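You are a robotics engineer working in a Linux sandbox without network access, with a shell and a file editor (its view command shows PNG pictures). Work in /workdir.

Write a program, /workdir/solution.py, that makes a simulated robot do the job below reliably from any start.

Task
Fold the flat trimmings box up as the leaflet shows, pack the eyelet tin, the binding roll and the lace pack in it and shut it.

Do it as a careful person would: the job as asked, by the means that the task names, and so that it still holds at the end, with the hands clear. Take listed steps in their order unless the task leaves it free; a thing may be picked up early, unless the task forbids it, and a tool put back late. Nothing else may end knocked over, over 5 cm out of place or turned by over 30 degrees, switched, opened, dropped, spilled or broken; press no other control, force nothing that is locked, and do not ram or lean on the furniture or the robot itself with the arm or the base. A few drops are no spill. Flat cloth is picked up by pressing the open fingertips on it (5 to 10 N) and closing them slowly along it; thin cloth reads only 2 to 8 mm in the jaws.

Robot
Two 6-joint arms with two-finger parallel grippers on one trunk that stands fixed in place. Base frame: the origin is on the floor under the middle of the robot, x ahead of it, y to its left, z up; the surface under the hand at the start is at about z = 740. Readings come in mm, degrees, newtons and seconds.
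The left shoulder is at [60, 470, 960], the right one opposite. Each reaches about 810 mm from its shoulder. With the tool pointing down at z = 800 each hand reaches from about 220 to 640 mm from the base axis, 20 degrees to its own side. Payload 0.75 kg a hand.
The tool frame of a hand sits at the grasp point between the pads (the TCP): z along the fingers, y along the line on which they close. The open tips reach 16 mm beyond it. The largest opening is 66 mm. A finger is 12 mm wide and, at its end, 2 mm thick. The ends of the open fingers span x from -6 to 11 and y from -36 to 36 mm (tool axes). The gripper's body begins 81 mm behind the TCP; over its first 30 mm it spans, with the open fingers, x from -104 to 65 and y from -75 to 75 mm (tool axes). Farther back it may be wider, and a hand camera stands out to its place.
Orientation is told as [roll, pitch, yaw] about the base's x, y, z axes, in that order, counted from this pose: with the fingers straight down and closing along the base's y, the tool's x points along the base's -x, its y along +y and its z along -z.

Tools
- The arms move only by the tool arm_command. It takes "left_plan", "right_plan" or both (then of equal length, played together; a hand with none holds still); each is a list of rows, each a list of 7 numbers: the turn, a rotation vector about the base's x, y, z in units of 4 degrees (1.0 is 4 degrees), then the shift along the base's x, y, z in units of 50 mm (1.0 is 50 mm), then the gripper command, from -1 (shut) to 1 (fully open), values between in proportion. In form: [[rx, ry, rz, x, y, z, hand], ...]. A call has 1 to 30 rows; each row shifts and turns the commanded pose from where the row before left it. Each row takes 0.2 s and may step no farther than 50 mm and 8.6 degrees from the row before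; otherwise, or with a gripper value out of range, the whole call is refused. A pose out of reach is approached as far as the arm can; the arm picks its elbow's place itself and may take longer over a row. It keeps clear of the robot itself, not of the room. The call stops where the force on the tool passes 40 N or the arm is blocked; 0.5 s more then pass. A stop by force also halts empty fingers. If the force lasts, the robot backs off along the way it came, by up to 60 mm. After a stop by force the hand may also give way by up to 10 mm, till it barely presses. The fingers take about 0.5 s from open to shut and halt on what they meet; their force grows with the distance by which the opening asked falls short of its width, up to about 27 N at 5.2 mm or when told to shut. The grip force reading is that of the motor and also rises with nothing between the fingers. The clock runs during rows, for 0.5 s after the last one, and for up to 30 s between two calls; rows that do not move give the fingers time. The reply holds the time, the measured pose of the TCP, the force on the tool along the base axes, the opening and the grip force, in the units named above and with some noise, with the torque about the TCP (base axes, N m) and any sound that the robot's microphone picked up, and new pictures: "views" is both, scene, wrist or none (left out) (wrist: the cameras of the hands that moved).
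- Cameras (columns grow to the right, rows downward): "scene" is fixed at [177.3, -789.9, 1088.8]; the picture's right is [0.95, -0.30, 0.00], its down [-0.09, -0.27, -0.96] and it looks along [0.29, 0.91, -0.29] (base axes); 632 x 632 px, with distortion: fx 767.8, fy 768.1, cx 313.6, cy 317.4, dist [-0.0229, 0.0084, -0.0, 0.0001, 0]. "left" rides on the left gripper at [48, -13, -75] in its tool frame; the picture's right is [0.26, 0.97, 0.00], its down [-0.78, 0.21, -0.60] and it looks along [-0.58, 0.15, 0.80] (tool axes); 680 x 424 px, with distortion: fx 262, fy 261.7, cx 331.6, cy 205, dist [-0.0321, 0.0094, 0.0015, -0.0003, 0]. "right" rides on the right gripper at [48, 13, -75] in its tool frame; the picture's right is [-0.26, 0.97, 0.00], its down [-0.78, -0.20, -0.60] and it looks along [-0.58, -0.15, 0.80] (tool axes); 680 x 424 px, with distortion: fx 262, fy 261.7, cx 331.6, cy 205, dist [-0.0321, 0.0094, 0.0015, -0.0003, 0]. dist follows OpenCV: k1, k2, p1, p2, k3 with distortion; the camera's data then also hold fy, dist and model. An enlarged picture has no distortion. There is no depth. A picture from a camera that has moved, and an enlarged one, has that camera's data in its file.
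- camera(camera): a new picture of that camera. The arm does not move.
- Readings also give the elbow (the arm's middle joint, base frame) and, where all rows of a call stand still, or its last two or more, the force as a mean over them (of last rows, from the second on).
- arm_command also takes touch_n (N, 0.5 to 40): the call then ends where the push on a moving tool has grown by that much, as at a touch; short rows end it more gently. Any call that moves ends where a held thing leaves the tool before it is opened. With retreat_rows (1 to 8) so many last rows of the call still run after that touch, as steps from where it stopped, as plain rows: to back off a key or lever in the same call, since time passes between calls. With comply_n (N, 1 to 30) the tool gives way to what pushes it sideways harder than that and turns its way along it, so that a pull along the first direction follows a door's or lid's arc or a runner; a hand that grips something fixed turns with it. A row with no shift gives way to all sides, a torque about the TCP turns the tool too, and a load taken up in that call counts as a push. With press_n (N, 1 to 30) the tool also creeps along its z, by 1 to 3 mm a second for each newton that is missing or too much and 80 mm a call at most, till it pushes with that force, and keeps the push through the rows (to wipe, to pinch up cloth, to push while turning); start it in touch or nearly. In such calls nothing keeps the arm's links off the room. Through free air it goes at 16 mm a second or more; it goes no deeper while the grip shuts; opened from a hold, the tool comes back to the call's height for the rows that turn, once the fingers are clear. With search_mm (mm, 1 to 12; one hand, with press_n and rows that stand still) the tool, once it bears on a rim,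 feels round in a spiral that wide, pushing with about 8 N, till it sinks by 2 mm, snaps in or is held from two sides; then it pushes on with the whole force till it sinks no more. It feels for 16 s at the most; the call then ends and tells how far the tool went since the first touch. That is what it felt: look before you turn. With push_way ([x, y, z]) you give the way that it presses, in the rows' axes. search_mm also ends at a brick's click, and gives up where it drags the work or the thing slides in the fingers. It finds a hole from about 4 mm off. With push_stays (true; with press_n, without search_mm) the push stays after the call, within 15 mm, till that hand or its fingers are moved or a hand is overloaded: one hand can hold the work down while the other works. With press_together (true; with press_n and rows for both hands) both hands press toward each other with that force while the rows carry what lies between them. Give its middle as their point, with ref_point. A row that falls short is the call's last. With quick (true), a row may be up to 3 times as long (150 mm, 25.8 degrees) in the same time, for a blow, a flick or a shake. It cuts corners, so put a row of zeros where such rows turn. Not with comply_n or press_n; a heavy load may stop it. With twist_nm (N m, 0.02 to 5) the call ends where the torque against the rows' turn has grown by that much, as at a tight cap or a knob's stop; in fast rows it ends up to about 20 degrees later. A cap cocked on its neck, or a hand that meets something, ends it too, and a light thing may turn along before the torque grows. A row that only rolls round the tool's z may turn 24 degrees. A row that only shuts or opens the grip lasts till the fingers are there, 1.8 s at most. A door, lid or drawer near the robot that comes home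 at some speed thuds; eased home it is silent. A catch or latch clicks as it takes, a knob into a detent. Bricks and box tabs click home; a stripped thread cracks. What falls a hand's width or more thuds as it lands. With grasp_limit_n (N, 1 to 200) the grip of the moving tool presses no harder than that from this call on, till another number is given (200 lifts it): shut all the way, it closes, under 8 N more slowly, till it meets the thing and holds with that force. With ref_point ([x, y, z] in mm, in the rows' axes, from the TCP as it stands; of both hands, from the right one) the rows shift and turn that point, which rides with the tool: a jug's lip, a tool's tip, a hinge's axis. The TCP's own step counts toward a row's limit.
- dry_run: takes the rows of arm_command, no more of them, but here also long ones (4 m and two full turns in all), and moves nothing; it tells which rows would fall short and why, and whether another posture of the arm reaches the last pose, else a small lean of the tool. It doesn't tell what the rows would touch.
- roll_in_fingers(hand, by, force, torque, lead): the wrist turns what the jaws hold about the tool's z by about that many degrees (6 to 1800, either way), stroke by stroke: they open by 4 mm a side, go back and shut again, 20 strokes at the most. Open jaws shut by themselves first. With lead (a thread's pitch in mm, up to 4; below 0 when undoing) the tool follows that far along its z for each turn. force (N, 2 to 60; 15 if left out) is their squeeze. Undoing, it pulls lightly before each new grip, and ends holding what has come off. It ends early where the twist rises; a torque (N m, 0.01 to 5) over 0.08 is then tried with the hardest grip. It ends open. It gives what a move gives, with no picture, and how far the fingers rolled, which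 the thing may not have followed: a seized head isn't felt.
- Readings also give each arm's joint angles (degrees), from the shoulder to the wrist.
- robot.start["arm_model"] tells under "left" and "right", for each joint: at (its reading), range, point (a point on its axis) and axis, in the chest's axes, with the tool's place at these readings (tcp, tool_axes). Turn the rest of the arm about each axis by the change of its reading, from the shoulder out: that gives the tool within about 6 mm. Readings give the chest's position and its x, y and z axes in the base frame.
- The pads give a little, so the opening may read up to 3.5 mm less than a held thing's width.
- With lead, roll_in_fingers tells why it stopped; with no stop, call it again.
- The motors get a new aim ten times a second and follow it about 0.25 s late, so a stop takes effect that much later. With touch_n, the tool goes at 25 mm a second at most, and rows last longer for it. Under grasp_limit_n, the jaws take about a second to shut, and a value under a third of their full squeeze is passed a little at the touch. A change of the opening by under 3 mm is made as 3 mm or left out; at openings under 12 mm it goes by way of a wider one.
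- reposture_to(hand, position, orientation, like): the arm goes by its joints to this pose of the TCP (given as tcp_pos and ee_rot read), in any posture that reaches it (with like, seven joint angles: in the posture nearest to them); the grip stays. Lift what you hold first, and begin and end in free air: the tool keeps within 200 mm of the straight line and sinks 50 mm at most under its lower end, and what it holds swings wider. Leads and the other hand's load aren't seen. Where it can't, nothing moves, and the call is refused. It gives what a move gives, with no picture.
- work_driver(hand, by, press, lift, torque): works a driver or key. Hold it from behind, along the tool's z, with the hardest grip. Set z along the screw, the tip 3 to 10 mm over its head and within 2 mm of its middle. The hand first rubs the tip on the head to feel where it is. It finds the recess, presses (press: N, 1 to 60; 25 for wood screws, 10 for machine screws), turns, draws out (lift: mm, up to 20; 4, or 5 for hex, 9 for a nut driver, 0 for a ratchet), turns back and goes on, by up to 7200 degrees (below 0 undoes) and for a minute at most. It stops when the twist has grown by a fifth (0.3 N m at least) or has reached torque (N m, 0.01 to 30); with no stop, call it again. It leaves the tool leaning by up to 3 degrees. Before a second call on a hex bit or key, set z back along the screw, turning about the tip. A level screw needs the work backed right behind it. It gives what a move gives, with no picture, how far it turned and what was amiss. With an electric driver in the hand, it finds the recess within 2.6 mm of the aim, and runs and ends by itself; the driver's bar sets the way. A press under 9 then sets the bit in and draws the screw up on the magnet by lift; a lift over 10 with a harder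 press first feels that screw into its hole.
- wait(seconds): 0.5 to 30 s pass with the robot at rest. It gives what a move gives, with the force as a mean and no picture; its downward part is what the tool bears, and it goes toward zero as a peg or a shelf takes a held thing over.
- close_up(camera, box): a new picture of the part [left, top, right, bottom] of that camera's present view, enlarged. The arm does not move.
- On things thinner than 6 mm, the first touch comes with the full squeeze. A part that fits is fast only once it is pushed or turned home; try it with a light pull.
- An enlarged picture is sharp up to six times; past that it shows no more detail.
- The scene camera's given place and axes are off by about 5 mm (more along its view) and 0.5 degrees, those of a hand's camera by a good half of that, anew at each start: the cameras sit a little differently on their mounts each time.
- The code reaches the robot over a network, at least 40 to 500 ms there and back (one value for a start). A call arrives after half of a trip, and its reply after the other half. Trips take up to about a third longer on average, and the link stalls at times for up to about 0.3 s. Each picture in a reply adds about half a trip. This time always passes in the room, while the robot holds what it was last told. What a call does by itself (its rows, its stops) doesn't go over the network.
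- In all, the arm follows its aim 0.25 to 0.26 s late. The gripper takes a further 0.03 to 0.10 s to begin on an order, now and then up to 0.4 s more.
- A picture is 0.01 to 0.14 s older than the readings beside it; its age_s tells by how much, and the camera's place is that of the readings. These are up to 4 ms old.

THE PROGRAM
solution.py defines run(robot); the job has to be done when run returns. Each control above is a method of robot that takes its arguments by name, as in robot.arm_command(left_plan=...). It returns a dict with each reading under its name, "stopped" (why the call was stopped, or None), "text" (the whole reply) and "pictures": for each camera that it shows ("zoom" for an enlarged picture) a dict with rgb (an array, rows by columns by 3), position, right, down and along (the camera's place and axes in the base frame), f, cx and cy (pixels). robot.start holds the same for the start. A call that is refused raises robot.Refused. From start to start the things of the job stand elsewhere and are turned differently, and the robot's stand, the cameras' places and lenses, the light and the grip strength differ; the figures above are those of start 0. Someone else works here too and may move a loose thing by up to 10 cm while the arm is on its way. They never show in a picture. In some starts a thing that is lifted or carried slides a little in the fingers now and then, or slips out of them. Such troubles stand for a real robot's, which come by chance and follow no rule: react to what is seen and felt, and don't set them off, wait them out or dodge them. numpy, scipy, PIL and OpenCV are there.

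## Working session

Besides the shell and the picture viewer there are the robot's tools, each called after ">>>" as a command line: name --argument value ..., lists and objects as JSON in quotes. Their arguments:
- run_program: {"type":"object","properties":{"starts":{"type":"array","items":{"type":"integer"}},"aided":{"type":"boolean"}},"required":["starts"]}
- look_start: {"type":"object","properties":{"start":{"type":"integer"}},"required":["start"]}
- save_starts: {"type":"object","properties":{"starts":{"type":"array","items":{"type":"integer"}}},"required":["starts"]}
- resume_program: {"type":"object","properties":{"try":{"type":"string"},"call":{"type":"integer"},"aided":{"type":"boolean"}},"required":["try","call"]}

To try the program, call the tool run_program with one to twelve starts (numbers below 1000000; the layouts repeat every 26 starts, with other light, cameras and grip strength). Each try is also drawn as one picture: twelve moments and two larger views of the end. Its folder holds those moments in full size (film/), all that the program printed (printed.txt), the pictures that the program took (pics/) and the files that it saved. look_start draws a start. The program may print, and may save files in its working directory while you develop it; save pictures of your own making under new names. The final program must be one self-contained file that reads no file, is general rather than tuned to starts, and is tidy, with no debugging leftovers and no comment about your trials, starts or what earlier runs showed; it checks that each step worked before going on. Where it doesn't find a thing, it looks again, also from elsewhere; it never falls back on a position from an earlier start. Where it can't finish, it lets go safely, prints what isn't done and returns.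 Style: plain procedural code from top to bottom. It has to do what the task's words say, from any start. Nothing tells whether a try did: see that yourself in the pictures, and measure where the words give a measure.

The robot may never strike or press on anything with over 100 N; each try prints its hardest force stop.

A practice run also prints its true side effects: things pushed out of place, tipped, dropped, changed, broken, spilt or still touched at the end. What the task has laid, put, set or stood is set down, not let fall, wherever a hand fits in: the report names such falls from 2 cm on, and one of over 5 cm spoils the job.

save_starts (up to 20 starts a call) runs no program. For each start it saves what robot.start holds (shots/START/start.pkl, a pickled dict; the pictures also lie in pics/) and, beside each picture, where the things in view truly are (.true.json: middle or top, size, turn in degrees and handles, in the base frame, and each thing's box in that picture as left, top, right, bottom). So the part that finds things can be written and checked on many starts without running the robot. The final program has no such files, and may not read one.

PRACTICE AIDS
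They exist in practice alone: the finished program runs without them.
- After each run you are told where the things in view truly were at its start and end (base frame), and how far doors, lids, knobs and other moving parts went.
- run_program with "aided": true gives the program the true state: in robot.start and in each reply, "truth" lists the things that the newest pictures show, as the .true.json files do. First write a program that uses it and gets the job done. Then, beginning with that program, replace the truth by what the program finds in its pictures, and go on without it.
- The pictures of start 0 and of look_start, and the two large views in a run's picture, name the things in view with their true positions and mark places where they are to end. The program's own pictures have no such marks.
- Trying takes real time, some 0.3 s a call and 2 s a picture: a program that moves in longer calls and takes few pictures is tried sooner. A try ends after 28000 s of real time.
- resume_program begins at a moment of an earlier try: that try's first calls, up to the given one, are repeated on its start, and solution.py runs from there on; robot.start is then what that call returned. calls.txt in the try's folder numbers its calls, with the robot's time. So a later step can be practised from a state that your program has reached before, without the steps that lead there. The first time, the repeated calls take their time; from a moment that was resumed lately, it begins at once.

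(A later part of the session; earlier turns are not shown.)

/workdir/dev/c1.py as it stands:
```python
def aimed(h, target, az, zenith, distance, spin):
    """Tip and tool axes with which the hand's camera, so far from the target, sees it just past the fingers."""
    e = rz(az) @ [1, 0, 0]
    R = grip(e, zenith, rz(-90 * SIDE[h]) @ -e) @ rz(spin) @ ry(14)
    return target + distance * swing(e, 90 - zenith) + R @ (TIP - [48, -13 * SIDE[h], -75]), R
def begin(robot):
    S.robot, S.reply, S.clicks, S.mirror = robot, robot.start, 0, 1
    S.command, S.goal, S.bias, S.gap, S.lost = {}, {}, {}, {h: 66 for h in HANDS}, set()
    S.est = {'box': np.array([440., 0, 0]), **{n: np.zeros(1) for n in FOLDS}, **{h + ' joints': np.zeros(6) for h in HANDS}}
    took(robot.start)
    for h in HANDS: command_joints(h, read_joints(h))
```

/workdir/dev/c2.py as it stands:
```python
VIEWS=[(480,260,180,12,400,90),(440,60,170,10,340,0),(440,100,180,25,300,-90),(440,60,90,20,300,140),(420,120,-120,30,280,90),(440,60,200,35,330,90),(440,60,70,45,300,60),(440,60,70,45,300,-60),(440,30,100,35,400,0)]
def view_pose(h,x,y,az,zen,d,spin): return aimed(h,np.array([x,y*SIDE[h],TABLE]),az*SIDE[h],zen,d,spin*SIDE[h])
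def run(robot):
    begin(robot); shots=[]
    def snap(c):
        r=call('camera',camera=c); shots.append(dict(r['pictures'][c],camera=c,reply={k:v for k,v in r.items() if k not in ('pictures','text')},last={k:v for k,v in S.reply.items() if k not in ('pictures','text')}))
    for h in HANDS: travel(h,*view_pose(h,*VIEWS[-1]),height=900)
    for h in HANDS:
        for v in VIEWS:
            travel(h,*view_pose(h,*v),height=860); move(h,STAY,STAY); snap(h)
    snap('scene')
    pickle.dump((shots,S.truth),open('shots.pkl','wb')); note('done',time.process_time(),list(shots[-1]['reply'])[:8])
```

```bash
cd /workdir; ls; ls dev; wc -l dev/p*.py dev/lib5.py dev/c1.py dev/c2.py dev/off.py; cat dev/p1_core.py
```

```text
dev
pics
runs
shots
solution.py
start0
tmp
c1.py
c2.py
c3.py
e1.py
e10.py
e11.py
e12.py
e13.py
e14.py
e15.py
e16.py
e17.py
e18.py
e19.py
e2.py
e20.py
e21.py
e22.py
e23.py
e24.py
e25.py
e26.py
e27.py
e28.py
e29.py
e3.py
e30.py
e31.py
e32.py
e33.py
e34.py
e35.py
e36.py
e37.py
e38.py
e39.py
e4.py
e40.py
e41.py
e42.py
e43.py
e44.py
e45.py
e46.py
e47.py
e48.py
e49.py
e5.py
e50.py
e51.py
e52.py
e53.py
e54.py
e55.py
e6.py
e7.py
e8.py
e9.py
fit0.py
kin0.py
lg.sh
lib0.py
lib1.py
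lib2.py
lib3.py
lib4.py
lib5.py
mont.py
off.py
p1_core.py
p2_box.py
p3_vision.py
p9_dev.py
ped.py
t1.py
t10.py
t11.py
t12.py
t13.py
t2.py
t3.py
t4.py
t5.py
t6.py
t7.py
t8.py
t9.py
top.py
vis0.py
  343 dev/p1_core.py
  186 dev/p2_box.py
  300 dev/p3_vision.py
   26 dev/p9_dev.py
   12 dev/ped.py
  394 dev/lib5.py
   11 dev/c1.py
   12 dev/c2.py
   21 dev/off.py
 1305 total
"""Folds the flat trimmings box, packs the tin, the roll and the lace pack in it and shuts it.

Lengths are in mm, angles in degrees, forces in N. The box frame has its origin on the table under the
middle of the floor panel, u across the box (away from the robot), v toward the lid and z up.
"""
import pickle, time, traceback  #dev
from types import SimpleNamespace

import cv2
import numpy as np
from numpy.linalg import norm
from scipy import ndimage
from scipy.spatial.transform import Rotation

S = SimpleNamespace()  # all that is known about the robot and the work


class Trouble(Exception):
    """A step can't go on as planned."""


# ---------------------------------------------------------------- geometry

UP = np.array([0.0, 0.0, 1.0])
ZERO = np.zeros(3)


def sin(a):
    return np.sin(np.radians(a))


def cos(a):
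    return np.cos(np.radians(a))


def unit(v):
    return np.asarray(v, float) / norm(v)


def azimuth(d):
    return np.degrees(np.arctan2(d[1], d[0]))


def wrap(a):
    return (a + 180) % 360 - 180


def turn(x, y, z):
    """Rotation matrix of a rotation vector."""
    return cv2.Rodrigues(np.radians([x, y, z]))[0]


def turn_between(A, B):
    """Rotation vector that takes orientation A to B."""
    return np.degrees(cv2.Rodrigues(B @ A.T)[0][:, 0])


def rx(a):
    return turn(a, 0, 0)


def ry(a):
    return turn(0, a, 0)


def rz(a):
    return turn(0, 0, a)


def swing(e, a):
    """The level direction e raised by the angle a."""
    return cos(a) * e + sin(a) * UP


def keyframe(table, k):
    """Row k of a table, interpolated between whole numbers."""
    return [np.interp(k, range(len(table)), column) for column in zip(*table)]


# ---------------------------------------------------------------- the arms

HANDS = ("left", "right")
SIDE = {"left": 1, "right": -1}
OTHER = {"left": "right", "right": "left"}
DOWNWARD = np.diag([-1.0, 1.0, -1.0])  # tool axes at orientation [0, 0, 0]
FLANGE = np.array([[0, 0, 1.0], [0, 1, 0], [-1, 0, 0]])
TIP = np.array([2.5, 0, 16])  # between the fingertips, in the tool frame
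UPPER_ARM = np.array([59.55, 0, 300])
FOREARM, WRIST = 300.0, 199.7
LOWEST = np.array([-170, -100, 0, -175, 8, -174.0])
HIGHEST = np.array([170, 69, 175, 175, 125, 174.0])
SERVO = np.radians([55, 250, 250, 40, 90, 40.0])  # joint stiffness, N m a degree


def shoulder(h):
    return np.array([60, 470 * SIDE[h], 960.0])


def forward(h, q):
    """TCP and tool axes at the joint angles q."""
    base = rz(q[0])
    fore = base @ ry(q[1] + q[2] - 90)
    R = fore @ rx(q[3]) @ ry(q[4]) @ rx(q[5]) @ FLANGE
    return shoulder(h) + base @ ry(q[1]) @ UPPER_ARM + FOREARM * fore[:, 0] + WRIST * R[:, 2], R


def inverse(h, tcp, R):
    """Joint angles of a TCP pose; out of reach, the shoulder joint comes out past its end."""
    w = tcp - WRIST * R[:, 2] - shoulder(h)
    upper, d = norm(UPPER_ARM), min(norm(w), 605)
    rise = np.degrees(np.arcsin(w[2] / norm(w)))
    at_shoulder = np.degrees(np.arccos((upper**2 + d**2 - FOREARM**2) / (2 * upper * d)))
    at_wrist = np.degrees(np.arccos((FOREARM**2 + d**2 - upper**2) / (2 * FOREARM * d)))
    q2 = azimuth(UPPER_ARM[::2]) - rise - at_shoulder
    M = (rz(azimuth(w)) @ ry(at_wrist - rise)).T @ R @ FLANGE.T
    return np.array([azimuth(w), q2 + (norm(w) - d) * 9, at_wrist - rise + 90 - q2, azimuth([-M[2, 0], M[1, 0]]),
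                     np.degrees(np.arccos(np.clip(M[0, 0], -1, 1))), azimuth([M[0, 2], M[0, 1]])])


def read_joints(h):
    R = Rotation.from_euler("xyz", S.reply[h + "_ee_rot"], degrees=True).as_matrix() @ DOWNWARD
    return inverse(h, np.array(S.reply[h + "_tcp_pos"]), R)


def opening(h):
    return S.reply[h + "_finger_gap"]


def tip_at(h, q):
    """True place of the fingertips and the tool axes when the joints read q."""
    tcp, R = forward(h, q + S.est[h + " joints"])
    return tcp + R @ TIP, R


def joints_for(h, p, R):
    """What the joints read when the fingertips truly are at p."""
    return inverse(h, p - R @ TIP, R) - S.est[h + " joints"]


def pose(h):
    return tip_at(h, read_joints(h))


def finger(h, e):
    """Inner edge of the fingertip on the side of e."""
    p, R = pose(h)
    return p + R[:, 1] * np.sign(R[:, 1] @ e) * opening(h) / 2


def between(c, R, e, gap):
    """Where the middle of the tips is when the fingertip on the side of e is at c."""
    return c - R[:, 1] * np.sign(R[:, 1] @ e) * gap / 2


def statics(h, q):
    """Lever arms of a force at the tip, and how far weight and friction leave each joint off its command."""
    base = rz(q[0])
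    fore = base @ ry(q[1] + q[2] - 90)
    tcp, R = forward(h, q)
    top = shoulder(h)
    elbow = top + base @ ry(q[1]) @ UPPER_ARM
    wrist = elbow + FOREARM * fore[:, 0]
    axes = np.array([UP, base[:, 1], base[:, 1], fore[:, 0], (fore @ rx(q[3]))[:, 1], R[:, 2]])
    points = np.array([top + base @ ry(q[1]) @ [20, 0, 210], elbow + 170 * fore[:, 0],
                       wrist + R @ [-10, 0, 80], tcp + R @ TIP])
    levers = np.cross(axes, points[:, None] - np.array([top, top, elbow, wrist, wrist, wrist])) / 1000
    weight = -9.81 * (levers[:3, :, 2] * [[0, 0.8, 0, 0, 0, 0], [0, 0.6, 0.6, 0, 0, 0], [1] * 6]).sum(0)
    sag = weight * [0, 0.125, 0.125, 0.6, 0.45, 1.0]
    return levers[3], sag, np.array([0.1, 0.15 + 0.083 * abs(weight[1]), 0.43, 0.17, 0.2, 0.15])


def softness(h):
    """How far the tip gives for each newton, as a matrix."""
    levers = statics(h, read_joints(h))[0]
    return 1000 * levers.T @ np.diag(np.radians(1 / SERVO)) @ levers


def grip(e, lean, t, along=0, flip=1):
    """Tool axes that close along e, the body leaning toward e by lean and toward t by along.

    The camera is on the side of t unless flip is -1."""
    z = -(cos(along) * swing(e, 90 - lean) + sin(along) * t)
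    y = swing(e, -lean)
    y = y * np.sign(np.cross(y, z) @ t) * flip
    return np.array([np.cross(y, z), y, z]).T


def reaching(h, p, roll=0):
    """Tool axes that point down at p, leaning toward the shoulder as far as the reach asks for."""
    d = p - shoulder(h)
    return rz(azimuth(d)) @ ry(-np.clip((norm(d[:2]) - 430) / 6.5, 0, 45)) @ rz(roll) @ DOWNWARD


def corner_rise(R):
    """How far the lowest corner of a shut fingertip lies under the middle of its end."""
    return 6 * abs(R[2, 0]) + 2 * abs(R[2, 1])


# ---------------------------------------------------------------- moving

def call(name, **arguments):
    S.calls += 1  #dev
    try:
        reply = getattr(S.robot, name)(**arguments)
    except S.robot.Refused as refusal:
        S.calls -= 1  #dev
        raise Trouble(f"{name} was refused: {refusal}")
    if "left_tcp_pos" in reply:
        S.reply = reply
    S.clicks += sum(line.count("click") for line in reply["text"].split("\n") if "heard" in line)
    took(reply)  #dev
    return reply


def command_joints(h, q):
    """Brings the hand to a commanded pose that is known exactly."""
    tcp, R = forward(h, q)
    tcp, angles = np.round(tcp), np.round(Rotation.from_matrix(R @ DOWNWARD).as_euler("xyz", degrees=True))
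    S.command[h] = inverse(h, tcp, Rotation.from_euler("xyz", angles, degrees=True).as_matrix() @ DOWNWARD)
    call("reposture_to", hand=h, position=list(tcp), orientation=list(angles), like=list(np.insert(S.command[h], 2, 0)))
    S.goal[h], S.bias[h] = [*pose(h), ZERO], np.zeros(6)
    S.lost.discard(h)


def go(paths, step=25, swivel=6, **options):
    """Moves hands together along paths of (tip, axes, opening, force); what is left out or None stays.

    The joints are soft, so each command lies beyond its aim by their sag, friction and load."""
    rows, q, lag = {h: [] for h in paths}, {}, {}
    for h in paths:
        q[h] = read_joints(h)
        levers, sag, play = statics(h, q[h])
        lag[h] = np.clip((S.command[h] - S.bias[h] + sag - q[h] - levers @ S.goal[h][2] / SERVO) / play, -1, 1)
    command, goal, gap = dict(S.command), dict(S.goal), dict(S.gap)
    for points in zip(*paths.values()):
        start = dict(goal)
        for h, point in zip(paths, points):
            given = (*point, None, None, None, None)
            p, R, gap[h], force = [old if new is None else new for old, new in zip((*goal[h][:2], gap[h], goal[h][2]), given)]
            goal[h] = [p, R, force]
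        turns = {h: turn_between(start[h][1], goal[h][1]) for h in paths}
        count = max(1, *[int(np.ceil(max(norm(goal[h][0] - start[h][0]) / step, norm(turns[h]) / swivel,
                                         norm(goal[h][2] - start[h][2]) / 6))) for h in paths])
        for k in range(1, count + 1):
            shift = {}
            for h in paths:
                (p0, R0, f0), (p1, _, f1), t = start[h], goal[h], k / count
                aim, force = joints_for(h, p0 + (p1 - p0) * t, turn(*turns[h] * t) @ R0), f0 + (f1 - f0) * t
                if force[2] < -3.5:
                    before = joints_for(h, p0 + (p1 - p0) * (k - 1) / count, turn(*turns[h] * (k - 1) / count) @ R0)
                    lag[h] = np.clip((aim - before) / 0.12, -1, 1)
                else:
                    lag[h] = np.clip(lag[h] + (aim - q[h]) / 0.12, -1, 1)
                levers, sag, play = statics(h, aim)
                new = aim - sag + play * lag[h] + levers @ force / SERVO + S.bias[h]
                if (new < LOWEST).any() or (new > HIGHEST).any() or abs(new - command[h]).max() > 90:
                    raise Trouble(f"the {h} hand can't reach that")
                (a, Ra), (b, Rb) = forward(h, command[h]), forward(h, new)
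                shift[h] = np.r_[turn_between(Ra, Rb) / 4, (b - a) / 50]
                q[h], command[h] = aim, new
            parts = max(int(max(norm(d[:3]) / 2.1, norm(d[3:]) / 0.98)) + 1 for d in shift.values())
            for h in paths:
                rows[h] += [[*map(float, shift[h] / parts), float(np.clip(gap[h] / 33 - 1, -1, 1))]] * parts
    S.command, S.goal, S.gap = command, goal, gap
    for i in range(0, len(rows[h]), 30):
        reply = call("arm_command", views="none", **{h + "_plan": rows[h][i:i + 30] for h in paths}, **options)
        short = [f"{key}: {reply[key]}" for key in reply if "out of reach" in key]
        if reply["stopped"] or short:
            for h in HANDS if reply["stopped"] else paths:
                q = read_joints(h)
                S.command[h], S.goal[h], S.bias[h] = q - statics(h, q)[1], [*pose(h), ZERO], np.zeros(6)
                S.lost.add(h)
            raise Trouble(reply["stopped"] or short[0])
    save()  #dev


def move(h, *path, **options):
    go({h: path}, **options)


def pushing(force):
    """A point of a path that changes only the force."""
    return None, None, None, force


def fingers(gap):
    """A point of a path that changes only the opening."""
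    return None, None, gap


STAY = ()


def correct(h):
    """Takes most of the hand's present miss into its next commands."""
    S.bias[h] = S.bias[h] + 0.6 * (joints_for(h, *S.goal[h][:2]) - read_joints(h))


def settle(h, rounds=2):
    for _ in range(rounds):
        if norm(S.goal[h][0] - pose(h)[0]) < 1.2:
            break
        correct(h)
        move(h, STAY)


def glide(h, p):
    """Creeps to p through free air, correcting the miss on the way."""
    start = S.goal[h][0]
    count = int(norm(p - start) / 6) + 1
    for k in range(1, count + 1):
        correct(h)
        move(h, (start + (p - start) * k / count,), step=3)


def follow(h, path, most=6):
    """Leads the tip along a path of (tip, axes, opening, force), pushing harder where it lags in the given plane."""
    extra, plane = ZERO, np.array([way(0, 1), UP])
    for p, R, gap, force in path:
        move(h, (p, R, gap, force + extra), step=5, swivel=4)
        extra = extra + 0.7 * plane.T @ np.linalg.solve(plane @ softness(h) @ plane.T, plane @ (p - pose(h)[0]))
        extra = extra * min(1, most / norm(extra))
        trace(h, extra)  #dev


def crank(h, place, angles, push=1.0, growth=0.02, most=9):
    """Swings a panel through the angles; place(angle) gives the tip, the tool axes and the way of pushing."""
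    last = angles[0]
    for angle in angles:
        p, R, n = place(angle)
        push, last = push + growth * (angle - last), angle
        for _ in range(3):
            move(h, (p, R, None, push * n), step=5)
            lag = (p - pose(h)[0]) @ n
            push = np.clip(push + 0.7 * lag / (n @ softness(h) @ n), 0, most)
            trace(h, angle, push)  #dev
            if lag < 7:
                break
        else:
            break
    return push
```

```bash
cd /workdir; cat dev/p2_box.py; cat dev/p3_vision.py
```

```text
# ---------------------------------------------------------------- the box

TABLE = 740.0
CARD = 2.9
NEAR, FAR = -1, 1
WHICH = {NEAR: "near ", FAR: "far "}


def cut_blank():
    """Each panel's parent, the middle of its hinge, its outward direction and its outline on the flat blank."""
    def both(*half):
        return [*half, *[(-u, v) for u, v in reversed(half)]]

    panels = {
        "floor": (None, (0, 0), (0, 1), both((91.5, -69), (91.5, 69))),
        "front wall": ("floor", (0, -69), (0, -1), both((91.7, -112.1), (91.7, -69))),
        "wall top": ("front wall", (0, -112.1), (0, -1), both((88.3, -118.8), (88.5, -112.1))),
        "inner wall": ("wall top", (0, -118.8), (0, -1), both((85.3, -160), (88, -118.8))),
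        "back wall": ("floor", (0, 69), (0, 1), both((91.7, 69), (91.7, 112.1))),
        "lid": ("back wall", (0, 112.1), (0, 1), both((87, 112.1), (87, 240.2))),
        "flap": ("lid", (0, 240.2), (0, 1), both((81.8, 240.2), (70.2, 274.8))),
    }
    for s, which in WHICH.items():
        for name, parent, hinge, out, outline in (
            ("side", which + "side", (91.5, 0), (1, 0), [(91.5, -65.7), (134.7, -65.7), (134.7, 65.7), (91.5, 65.7)]),
            ("back ear", which + "side", (113, 65.7), (0, 1),
             [(95, 65.7), (132.6, 65.7), (132.6, 95.6), (122.6, 114.8), (95, 114.8)]),
            ("front ear", which + "side", (113, -65.7), (0, -1),
             [(94.8, -122), (122.5, -122), (132.5, -103.2), (132.5, -65.7), (94.8, -65.7)]),
            ("wing", "lid", (87, 180), (1, 0),
             [(87, 118), (95.3, 119.1), (106.1, 129.5), (115.9, 143.5), (122.2, 158.4), (122.2, 219.4), (87, 232.7)]),
        ):
            mirrored = [(s * u, v) for u, v in outline][::s]
            panels[which + name] = ("floor" if name == "side" else parent, (s * hinge[0], hinge[1]), (s * out[0], out[1]), mirrored)
    return {name: SimpleNamespace(parent=parent, hinge=np.array([*hinge, CARD / 2]), out=np.array([*out, 0.0]),
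                                  outline=np.array(outline, float),
                                  width=((np.array(outline) - hinge) @ out).max())
            for name, (parent, hinge, out, outline) in panels.items()}


PANELS = cut_blank()
FOLDS = [name for name in PANELS if name != "floor"]


def box_axes(box):
    """The box frame; it is mirrored when the lid lies to the right, so that both cases are worked alike."""
    return rz(box[2]) @ np.diag([S.mirror, 1, 1])


def way(u, v, z=0):
    return box_axes(S.est["box"]) @ [u, v, z]


def at(u, v, z=0):
    return np.array([*S.est["box"][:2], TABLE]) + way(u, v, z)


def in_box(p):
    return (p - at(0, 0)) @ box_axes(S.est["box"])


def angle(name):
    return S.est[name][0]


def frames(est):
    """For each panel the rotation and shift that take a point of the flat blank to its place in the room."""
    placed = {"floor": (box_axes(est["box"]), np.array([*est["box"][:2], TABLE]))}
    for name in FOLDS:
        panel = PANELS[name]
        (R, t), fold = placed[panel.parent], turn(*est[name][0] * np.array([panel.out[1], -panel.out[0], 0]))
        placed[name] = R @ fold, t + R @ (panel.hinge - fold @ panel.hinge)
    return placed


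def cover(step):
    """Points spread over the faces and rims of each panel."""
    points = {}
    for name, panel in PANELS.items():
        outline = panel.outline.astype(np.float32)
        low, high = outline.min(0), outline.max(0)
        grid = [(u, v) for u in np.arange(low[0] + step / 2, high[0], step) for v in np.arange(low[1] + step / 2, high[1], step)
                if cv2.pointPolygonTest(outline, (float(u), float(v)), False) > 0]
        for a, b in zip(outline, np.roll(outline, -1, 0)):
            grid += list(np.linspace(a, b, int(norm(b - a) / step) + 2)[:-1])
        points[name] = np.c_[grid, np.full(len(grid), CARD / 2)]
    return points


COVER = cover(18)


def box_points():
    return np.concatenate([COVER[name] @ R.T + t for name, (R, t) in frames(S.est).items()])


# ---------------------------------------------------------------- keeping clear

FINGER_BALLS = np.array([(2.5, 2, 12, 5), (0, 7, -10, 11), (-4, 12, -35, 17), (-6, 15, -62, 20)])
BODY_BALLS = np.array([(0, y, -95, 23) for y in (-56, -28, 0, 28, 56)] + [
    (-80, 0, -112, 31), (-40, 0, -128, 18), (0, 0, -135, 34), (0, 0, -170, 32), (0, 0, -200, 30)])


def balls(h, p, R, gap):
    """Spheres (x, y, z, radius) that hold the hand and forearm; the first eight are the fingers."""
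    opened = FINGER_BALLS + [0, gap / 2, 0, 0]
    hand = np.r_[opened, opened * [1, -1, 1, 1], BODY_BALLS, [(50, -13 * SIDE[h], -80, 20)]]
    hand[:, :3] = (hand[:, :3] - TIP) @ R.T + p
    q = joints_for(h, p, R)
    elbow, wrist = shoulder(h) + rz(q[0]) @ ry(min(q[1], 90)) @ UPPER_ARM, hand[-2, :3]
    return np.r_[hand, [np.r_[wrist + (elbow - wrist) * t, 28] for t in (0.15, 0.3, 0.5, 0.7)]]


def apart(A, B):
    """Least distance between spheres A and the spheres or points B."""
    return (norm(A[:, None, :3] - B[:, :3], axis=2) - A[:, 3:] - (B[:, 3] if B.shape[1] > 3 else 0)).min()


def other_balls(h):
    return balls(OTHER[h], *S.goal[OTHER[h]][:2], S.gap[OTHER[h]])


def room(h, p, R, gap=0, other=None):
    """How comfortably a pose lies within the joints' ranges and clear of the other hand and the table."""
    q, mine = joints_for(h, p, R), balls(h, p, R, gap)
    body = mine[8:]
    return min(65 - q[1], q[4] - 17, 120 - q[4], 166 - abs(q[5]), 166 - abs(q[3]),
               (apart(mine, other_balls(h) if other is None else other) - 8) / 2,
               (body[:, 2] - body[:, 3]).min() - TABLE - 20)


def choose(options, score, enough=4):
    """The first of the options that scores enough, or else the best."""
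    best = None
    for option in options:
        value = score(*option)
        if best is None or value > best[0]:
            best = value, option
        if value >= enough:
            break
    note("choose", best[1], round(best[0], 1)) if best[0] < enough else None  #dev
    return best[1]


def home(h):
    return np.array([380, 330 * SIDE[h], 950.0])


def travel(h, p, R, gap=None, height=830):
    """Goes up, over by the joints and down to p, clear of the other hand and the box."""
    def raised(p, R, z):
        p = np.r_[p[:2], max(p[2], z)]
        while joints_for(h, p, R)[1] > 66:
            p = p + 6 * unit(shoulder(h) - p + R[:, 2] * WRIST)
        return p

    if h in S.lost:
        p0, R0 = pose(h)
        move(h, (raised(p0, R0, height), R0, None, ZERO), step=15)
        command_joints(h, joints_for(h, S.goal[h][0] + 10 * UP, R0))
    p0, R0, _ = S.goal[h]
    S.bias[h] = np.zeros(6)
    gap = S.gap[h] if gap is None else gap
    other, box, best = other_balls(h), box_points(), None
    at_home = joints_for(h, home(h), DOWNWARD)
    for back, lift in [(0, 0), (0.1, 0), (0, 40), (0.2, 0), (0.2, 50), (0.4, 0), (0, 90), (0.4, 90), (0.7, 0), (0.7, 110), (1, 110)]:
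        ends = [joints_for(h, raised(x, X, height + lift), X) for x, X in ((p0, R0), (p, R))]
        stops = [ends[0], *[q + back * (at_home - q) * [1, 1, 1, 0, 0, 0] for q in ends], ends[1]]
        path = [tip_at(h, ends[0])]
        for a, b in zip(stops, stops[1:]):
            path += [tip_at(h, q) for q in np.linspace(a, b, int(np.ceil(abs(b - a).max() / 10)) + 1)[1:]]
        spheres = [balls(h, *x, max(gap, S.gap[h])) for x in path]
        free = [apart(x, other) for x in spheres]
        score = min(min(free) - min(25, free[0] - 2, free[-1] - 2), min(apart(x, box) for x in spheres) - 15,
                    min(x[0][2] for x in path) - height + 15)
        if best is None or score > best[0]:
            best = score, path, min(free)
        if score >= 0:
            break
    score, path, free = best
    note("travel", h, round(score), round(free)) if score < 0 else None  #dev
    if min(free, apart(balls(h, p, R, gap), other)) < 0:
        raise Trouble("the hands would meet")
    move(h, (*path[0], None, ZERO), *[(*x, gap) for x in path[1:]], (p, R, gap), step=35, swivel=8)


# ---------------------------------------------------------------- pictures

def picture_axes(picture):
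    return np.array([picture["right"], picture["down"], picture["along"]], float)


def tints(rgb):
    """Brightness, warmth (red against blue) and greenness; the last two don't change with shading."""
    image = cv2.GaussianBlur(rgb.astype(np.float32), (0, 0), 0.6) + 4
    red, green, blue = np.log(image).transpose(2, 0, 1)
    return image.mean(2), red - blue, green - (red + blue) / 2


def learn_camera(camera, picture):
    """Notes a camera's lens, its mount and its colour cast, which the pale table shows."""
    light, warmth, green = tints(picture["rgb"])
    bright = light > 0.7 * np.percentile(light, 95)
    pale = bright & (abs(warmth - np.percentile(warmth[bright], 20)) < 0.06)
    lens = SimpleNamespace(picture=picture, light=np.median(light[pale]), warmth=np.median(warmth[pale]), green=np.median(green[pale]))
    if camera in HANDS:
        tcp, R = forward(camera, read_joints(camera))
        lens.offset, lens.axes = (picture["position"] - tcp) @ R, picture_axes(picture) @ R
    S.lens[camera] = lens


def camera_pose(view, est):
    error = est[view.camera + " camera"]
    if view.camera == "scene":
        return view.picture["position"] + error[:3], picture_axes(view.picture) @ turn(*error[3:])
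    tcp, R = forward(view.camera, view.joints + est[view.camera + " joints"])
    lens = S.lens[view.camera]
    return tcp + R @ (lens.offset + error[:3]), lens.axes @ turn(*error[3:]) @ R.T


def project(picture, eye, axes, points):
    q = (points - eye) @ axes.T
    x, y = q[..., 0] / np.maximum(q[..., 2], 1), q[..., 1] / np.maximum(q[..., 2], 1)
    if picture.get("dist") is not None:
        k1, k2, p1, p2 = picture["dist"][:4]
        r = np.minimum(x * x + y * y, 4)
        k = 1 + k1 * r + k2 * r * r
        x, y = x * k + 2 * p1 * x * y + p2 * (r + 2 * x * x), y * k + p1 * (r + 2 * y * y) + 2 * p2 * x * y
    return np.stack([picture["f"] * x + picture["cx"], picture.get("fy", picture["f"]) * y + picture["cy"]], -1)


def sample(image, xy, outside=0):
    xy = np.clip(xy, -9, 9999).astype(np.float32)
    return cv2.remap(image, xy[..., 0], xy[..., 1], cv2.INTER_LINEAR, borderValue=outside)


def disc(size):
    return cv2.getStructuringElement(cv2.MORPH_ELLIPSE, (int(size) // 2 * 2 + 1,) * 2)


def study(camera, picture):
    """A picture with its maps: card, dark cut edges, and what hides the card (the robot and the things)."""
    lens = S.lens[camera]
    view = SimpleNamespace(camera=camera, picture=picture)
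    if camera in HANDS:
        R = picture_axes(picture).T @ lens.axes
        view.joints = inverse(camera, picture["position"] - R @ lens.offset, R)
    view.scale = picture["f"] / norm(picture["position"] - at(0, 0))
    light, warmth, green = tints(picture["rgb"])
    view.light, view.warmth, view.green = light / lens.light, warmth - lens.warmth, green - lens.green
    foreign = (view.green > 0.24) | (view.green < -0.06) | (view.warmth < -0.25)
    dark = (view.light < 0.45) & (cv2.blur(view.warmth, (3, 3)) < 0.22)
    blocked = cv2.morphologyEx((dark | foreign).astype(np.uint8), cv2.MORPH_OPEN, disc(max(4, 4 * view.scale)))
    view.blocked = cv2.dilate(blocked, disc(5)).astype(np.float32)
    view.card = np.clip((view.warmth - 0.05) / 0.3, 0, 1) * (1 - view.blocked)
    ridges = cv2.morphologyEx(np.log(light), cv2.MORPH_BLACKHAT, disc(max(5, 6 * view.scale)))
    view.cuts = np.clip(cv2.GaussianBlur(ridges, (0, 0), max(0.5, 0.8 * view.scale)) / 0.4, 0, None) * (1 - view.blocked)
    view.vote = cv2.resize(2 * view.card - 1 + view.blocked, None, fx=0.5, fy=0.5, interpolation=cv2.INTER_AREA)
    return view


def full_view(camera):
    return study(camera, call("camera", camera=camera)["pictures"][camera])


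def close_view(camera, points, margin=25):
    """An enlarged picture of the part of a camera's view that holds the points."""
    lens = S.lens[camera].picture
    eye, axes = camera_pose(SimpleNamespace(camera=camera, picture=lens, joints=camera in HANDS and read_joints(camera)), S.est)
    xy = project(lens, eye, axes, points)
    pad, size = margin * lens["f"] / norm(points.mean(0) - eye), np.array(lens["rgb"].shape[1::-1])
    low, high = np.clip(xy.min(0) - pad, 0, size - 60), np.clip(xy.max(0) + pad, 60, size)
    return study(camera, call("close_up", camera=camera, box=[int(x) for x in (*low, *high)])["pictures"]["zoom"])


# ---------------------------------------------------------------- fitting the box to pictures

def outward_normals(outline):
    along = np.roll(outline, -1, 0) - outline
    return along[:, ::-1] * [1, -1] / norm(along, axis=1)[:, None]


def rim_samples():
    """Points along the panels' edges, with their panel, their outward normal and whether they lie on a hinge."""
    rows = []
    for index, (name, panel) in enumerate(PANELS.items()):
        for a, b, n in zip(panel.outline, np.roll(panel.outline, -1, 0), outward_normals(panel.outline)):
            count = int(norm(b - a) / 4)
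            for p in a + (b - a) * (np.arange(count)[:, None] + 0.5) / max(count, 1):
                joined = [other for other, x in PANELS.items()
                          if cv2.pointPolygonTest(x.outline.astype(np.float32), tuple(p + 0.6 * n), False) > 0]
                on_tab = name == "inner wall" and p[1] < -159 and 29 < abs(p[0]) < 71
                if joined in ([], [panel.parent]) and not on_tab:
                    rows.append((*p, CARD / 2, *n, 0, index, bool(joined)))
    rows = np.array(rows)
    return SimpleNamespace(point=rows[:, :3], normal=rows[:, 3:6], panel=rows[:, 6].astype(int), hinge=rows[:, 7] > 0)


RIM = rim_samples()
BOUNDS = [(n := outward_normals(panel.outline), (n * panel.outline).sum(1)) for panel in PANELS.values()]


def stacked(est):
    return [np.array(x) for x in zip(*frames(est).values())]


def first_card(placed, eye, points):
    """The part of the way from the eye to each point at which its ray first meets a panel."""
    nearest = np.full(len(points), np.inf)
    for R, t, (normals, limits) in zip(*placed, BOUNDS):
        start, rays = (eye - t) @ R, (points - eye) @ R
        part = (CARD / 2 - start[2]) / (rays[:, 2] + 1e-9)
        inside = ((start[:2] + part[:, None] * rays[:, :2]) @ normals.T < limits).all(1) & (part > 0)
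        nearest = np.where(inside, np.minimum(nearest, part), nearest)
    return nearest


def expected_edges(view, est, panels=None):
    """The cut edges and the stretches of outline that a view should show."""
    placed, (eye, axes) = stacked(est), camera_pose(view, est)
    chosen = np.arange(len(RIM.panel)) if panels is None else np.flatnonzero(np.isin(RIM.panel, panels))
    R, hinge = placed[0][RIM.panel[chosen]], RIM.hinge[chosen]
    p = np.einsum("nij,nj->ni", R, RIM.point[chosen]) + placed[1][RIM.panel[chosen]]
    normal, face, distance = np.einsum("nij,nj->ni", R, RIM.normal[chosen]), R[:, :, 2], norm(p - eye, axis=1)
    ray, tangent = (p - eye) / distance[:, None], np.cross(normal, face)
    across = np.cross(ray, tangent)
    slant = norm(across, axis=1)
    across /= slant[:, None] + 1e-9
    half = CARD / 2 * np.where(hinge, 1, abs((face * across).sum(1)))[:, None]
    cover = first_card(placed, eye, np.r_[p, p + (half + 2) * across, p - (half + 2) * across]).reshape(3, -1)
    shown = (cover[0] > 1 - 4 / distance) & (slant > 0.4) & ((p - eye) @ axes[2] > 0.45 * distance)
    facing = np.where(hinge, 0, -(ray * normal).sum(1))
    outline = shown & (facing < 0.35)
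    kinds = ((0, shown & (facing >= 0.35)), (1, outline & np.isinf(cover[1])), (-1, outline & np.isinf(cover[2])))
    i = np.concatenate([np.flatnonzero(mask) for _, mask in kinds])
    side = np.concatenate([np.full(mask.sum(), s) for s, mask in kinds])[:, None]
    offset, out = side * half[i] * across[i], np.where(side < 0, -1, 1) * across[i]
    xy, beside, ahead = project(view.picture, eye, axes, p[i] + offset + np.array([0 * out, out, tangent[i]]))
    seen = (sample(view.blocked, xy[None], 1)[0] < 0.01) if len(i) else np.zeros(0, bool)
    return SimpleNamespace(sample=chosen[i][seen], cut=side[seen, 0] == 0, offset=offset[seen], xy=xy[seen],
                           across=(beside - xy)[seen], along=(ahead - xy)[seen])


def responses(view, edges, offsets):
    """How much each edge shows at these distances from where it is expected."""
    line = edges.xy[:, None] + offsets[:, None] * edges.across[:, None]
    step = edges.across[:, None] * max(1.2 / view.scale, offsets[1] - offsets[0])
    total = 0
    for shift in (-2, 0, 2):
        xy = line + shift * edges.along[:, None]
        drop = (sample(view.card, xy - step) - sample(view.card, xy + step)) * (sample(view.blocked, xy + step, 1) < 0.01)
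        total = total + np.where(edges.cut[:, None], sample(view.cuts, xy), drop) / 3
    return total


def match_edges(view, est, reach):
    """Pairs the expected edges with the strongest ones found within reach of them."""
    edges = expected_edges(view, est)
    if not len(edges.xy):
        return None
    offsets = np.linspace(-reach - 1, reach + 1, 61)
    strength = responses(view, edges, offsets)
    peak = offsets[(np.minimum(strength, 1 + strength / 10) * np.exp(-0.5 * (offsets / reach) ** 2)).argmax(1)]
    near = strength * (abs(offsets - peak[:, None]) < max(2, 2 / view.scale, reach / 12))
    weight = np.maximum(near - near.max(1, keepdims=True) / 2, 0) + 1e-9
    edges.miss = weight @ offsets / weight.sum(1)
    edges.found = near.max(1) > 0.33
    edges.target = edges.xy + edges.miss[:, None] * edges.across
    square = edges.along[:, ::-1] * [1, -1]
    edges.gauge = square / (square * edges.across).sum(1)[:, None]
    return edges


def misses(views, matches, est):
    R, t = stacked(est)
    points = np.einsum("nij,nj->ni", R[RIM.panel], RIM.point) + t[RIM.panel]
    return np.concatenate([((project(view.picture, *camera_pose(view, est), points[e.sample] + e.offset) - e.target) * e.gauge).sum(1)[e.found]
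                           for view, e in zip(views, matches) if e] + [np.zeros(0)])


def refine(views, est, spread, reaches):
    """Moves the estimates named in spread, which tells how far each may be off, till the edges fit."""
    prior = np.concatenate([est[key] for key in spread])
    sigma = np.concatenate([np.broadcast_to(s, est[key].shape) for key, s in spread.items()]).astype(float)
    cuts = np.cumsum([len(est[key]) for key in spread])[:-1]

    def unpack(x):
        return {**est, **dict(zip(spread, np.split(x, cuts)))}

    x = prior.copy()
    for reach in reaches:
        matches = [match_edges(view, unpack(x), reach) for view in views]
        miss = misses(views, matches, unpack(x))
        slopes = np.array([(misses(views, matches, unpack(x + d)) - miss) / 0.05 for d in 0.05 * np.eye(len(x))]).T
        width, step = max(0.7, reach / 5), np.zeros(len(x))
        for _ in range(6):
            weight = 1 / (1 + ((miss + slopes @ step) / width) ** 2) / (3 * width) ** 2
            step = -np.linalg.solve(slopes.T * weight @ slopes + np.diag(sigma**-2), slopes.T @ (weight * miss) + (x - prior) / sigma**2)
        x = x + step
    return unpack(x)


def agreement(views, est, names=PANELS):
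    """The share of the named panels' expected edges that show where they should, and how many are expected."""
    panels = [list(PANELS).index(name) for name in names]
    good = [(e.found & (abs(e.miss) < 1.8))[np.isin(RIM.panel[e.sample], panels)]
            for view in views if (e := match_edges(view, est, 3))]
    good = np.concatenate(good + [np.zeros(0)])
    return good.sum() / (len(good) + 3), len(good)


def overlap(views, est):
    """The area of card, less that of anything else, under the box as estimated."""
    placed, total = frames(est), 0
    corners = [np.c_[np.tile(panel.outline, (2, 1)), np.repeat([0, CARD], len(panel.outline))] @ placed[name][0].T + placed[name][1]
               for name, panel in PANELS.items()]
    for view in views:
        mask = np.zeros(view.vote.shape, np.uint8)
        xy = np.clip(project(view.picture, *camera_pose(view, est), np.concatenate(corners)), -3000, 3000)
        for polygon in np.split(((xy - 0.5) * 8).astype(np.int32), np.cumsum([len(c) for c in corners])[:-1]):
            cv2.fillConvexPoly(mask, cv2.convexHull(polygon), 1, shift=4)
        total += view.vote[mask > 0].sum() * (2 / view.scale) ** 2
    return total


def beyond(name):
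    """A panel and all that hang on it."""
    return [name] + [x for child in FOLDS if PANELS[child].parent == name for x in beyond(child)]


def scan_fold(views, est, name, angles):
    """The estimate with that angle of one fold which the pictures show best."""
    panels = [list(PANELS).index(x) for x in beyond(name)]

    def likeness(trial):
        total = overlap(views, trial) / 25
        for view in views:
            edges = expected_edges(view, trial, panels)
            if len(edges.xy):
                total += (np.minimum(responses(view, edges, np.array([-1.0, 0, 1])).max(1), 0.8) - 0.3).sum()
        return total

    return max([est] + [{**est, name: np.array([float(a)])} for a in angles], key=likeness)


def slide_box(views, est, steps=(32, 16, 8, 4)):
    """Shifts and turns the estimated box onto the card in the pictures."""
    best = overlap(views, est)
    for step in steps:
        for _ in range(8):
            trials = [{**est, "box": est["box"] + step * np.array(d)}
                      for d in ((1, 0, 0), (-1, 0, 0), (0, 1, 0), (0, -1, 0), (0, 0, 0.35), (0, 0, -0.35))]
            scores = [overlap(views, trial) for trial in trials]
            if max(scores) <= best:
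                break
            best, est = max(scores), trials[int(np.argmax(scores))]
    return est


def table_map(view, layer, x, y, z=TABLE, outside=0):
    """A layer of a view as it lies on a level grid."""
    grid = np.stack(np.broadcast_arrays(x[None, :], y[:, None], z), -1)
    eye, axes = camera_pose(view, S.est)
    return np.where((grid - eye) @ axes[2] > 0.45 * norm(grid - eye, axis=2),
                    sample(layer, project(view.picture, eye, axes, grid), outside), outside).astype(np.float32)


def search_blank(views):
    """Where on the table the flat blank matches the card in the pictures best."""
    cell, size = 6, 50
    x, y = np.arange(-150, 950, cell), np.arange(-700, 700, cell)
    votes = sum(table_map(view, 2 * view.card - 1 + view.blocked, x, y) * (3 if view.camera == "scene" else 1) for view in views)
    best = (-np.inf,)
    for yaw in range(-180, 180, 4):
        stamp = np.zeros((2 * size + 1,) * 2, np.float32)
        for panel in PANELS.values():
            cv2.fillConvexPoly(stamp, np.round(panel.outline @ rz(yaw)[:2, :2].T / cell + size).astype(np.int32), 1)
        _, score, _, (i, j) = cv2.minMaxLoc(cv2.matchTemplate(votes, stamp / stamp.sum(), cv2.TM_CCORR))
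        best = max(best, (score, x[i + size], y[j + size], yaw))
    return np.array(best[1:], float)


CALIBRATION = {**{h + " joints": 3 for h in HANDS}, **{h + " camera": [3, 3, 3, 0.35, 0.35, 0.35] for h in HANDS},
               "scene camera": [6, 6, 6, 0.5, 0.5, 0.5], "box": 50}
```

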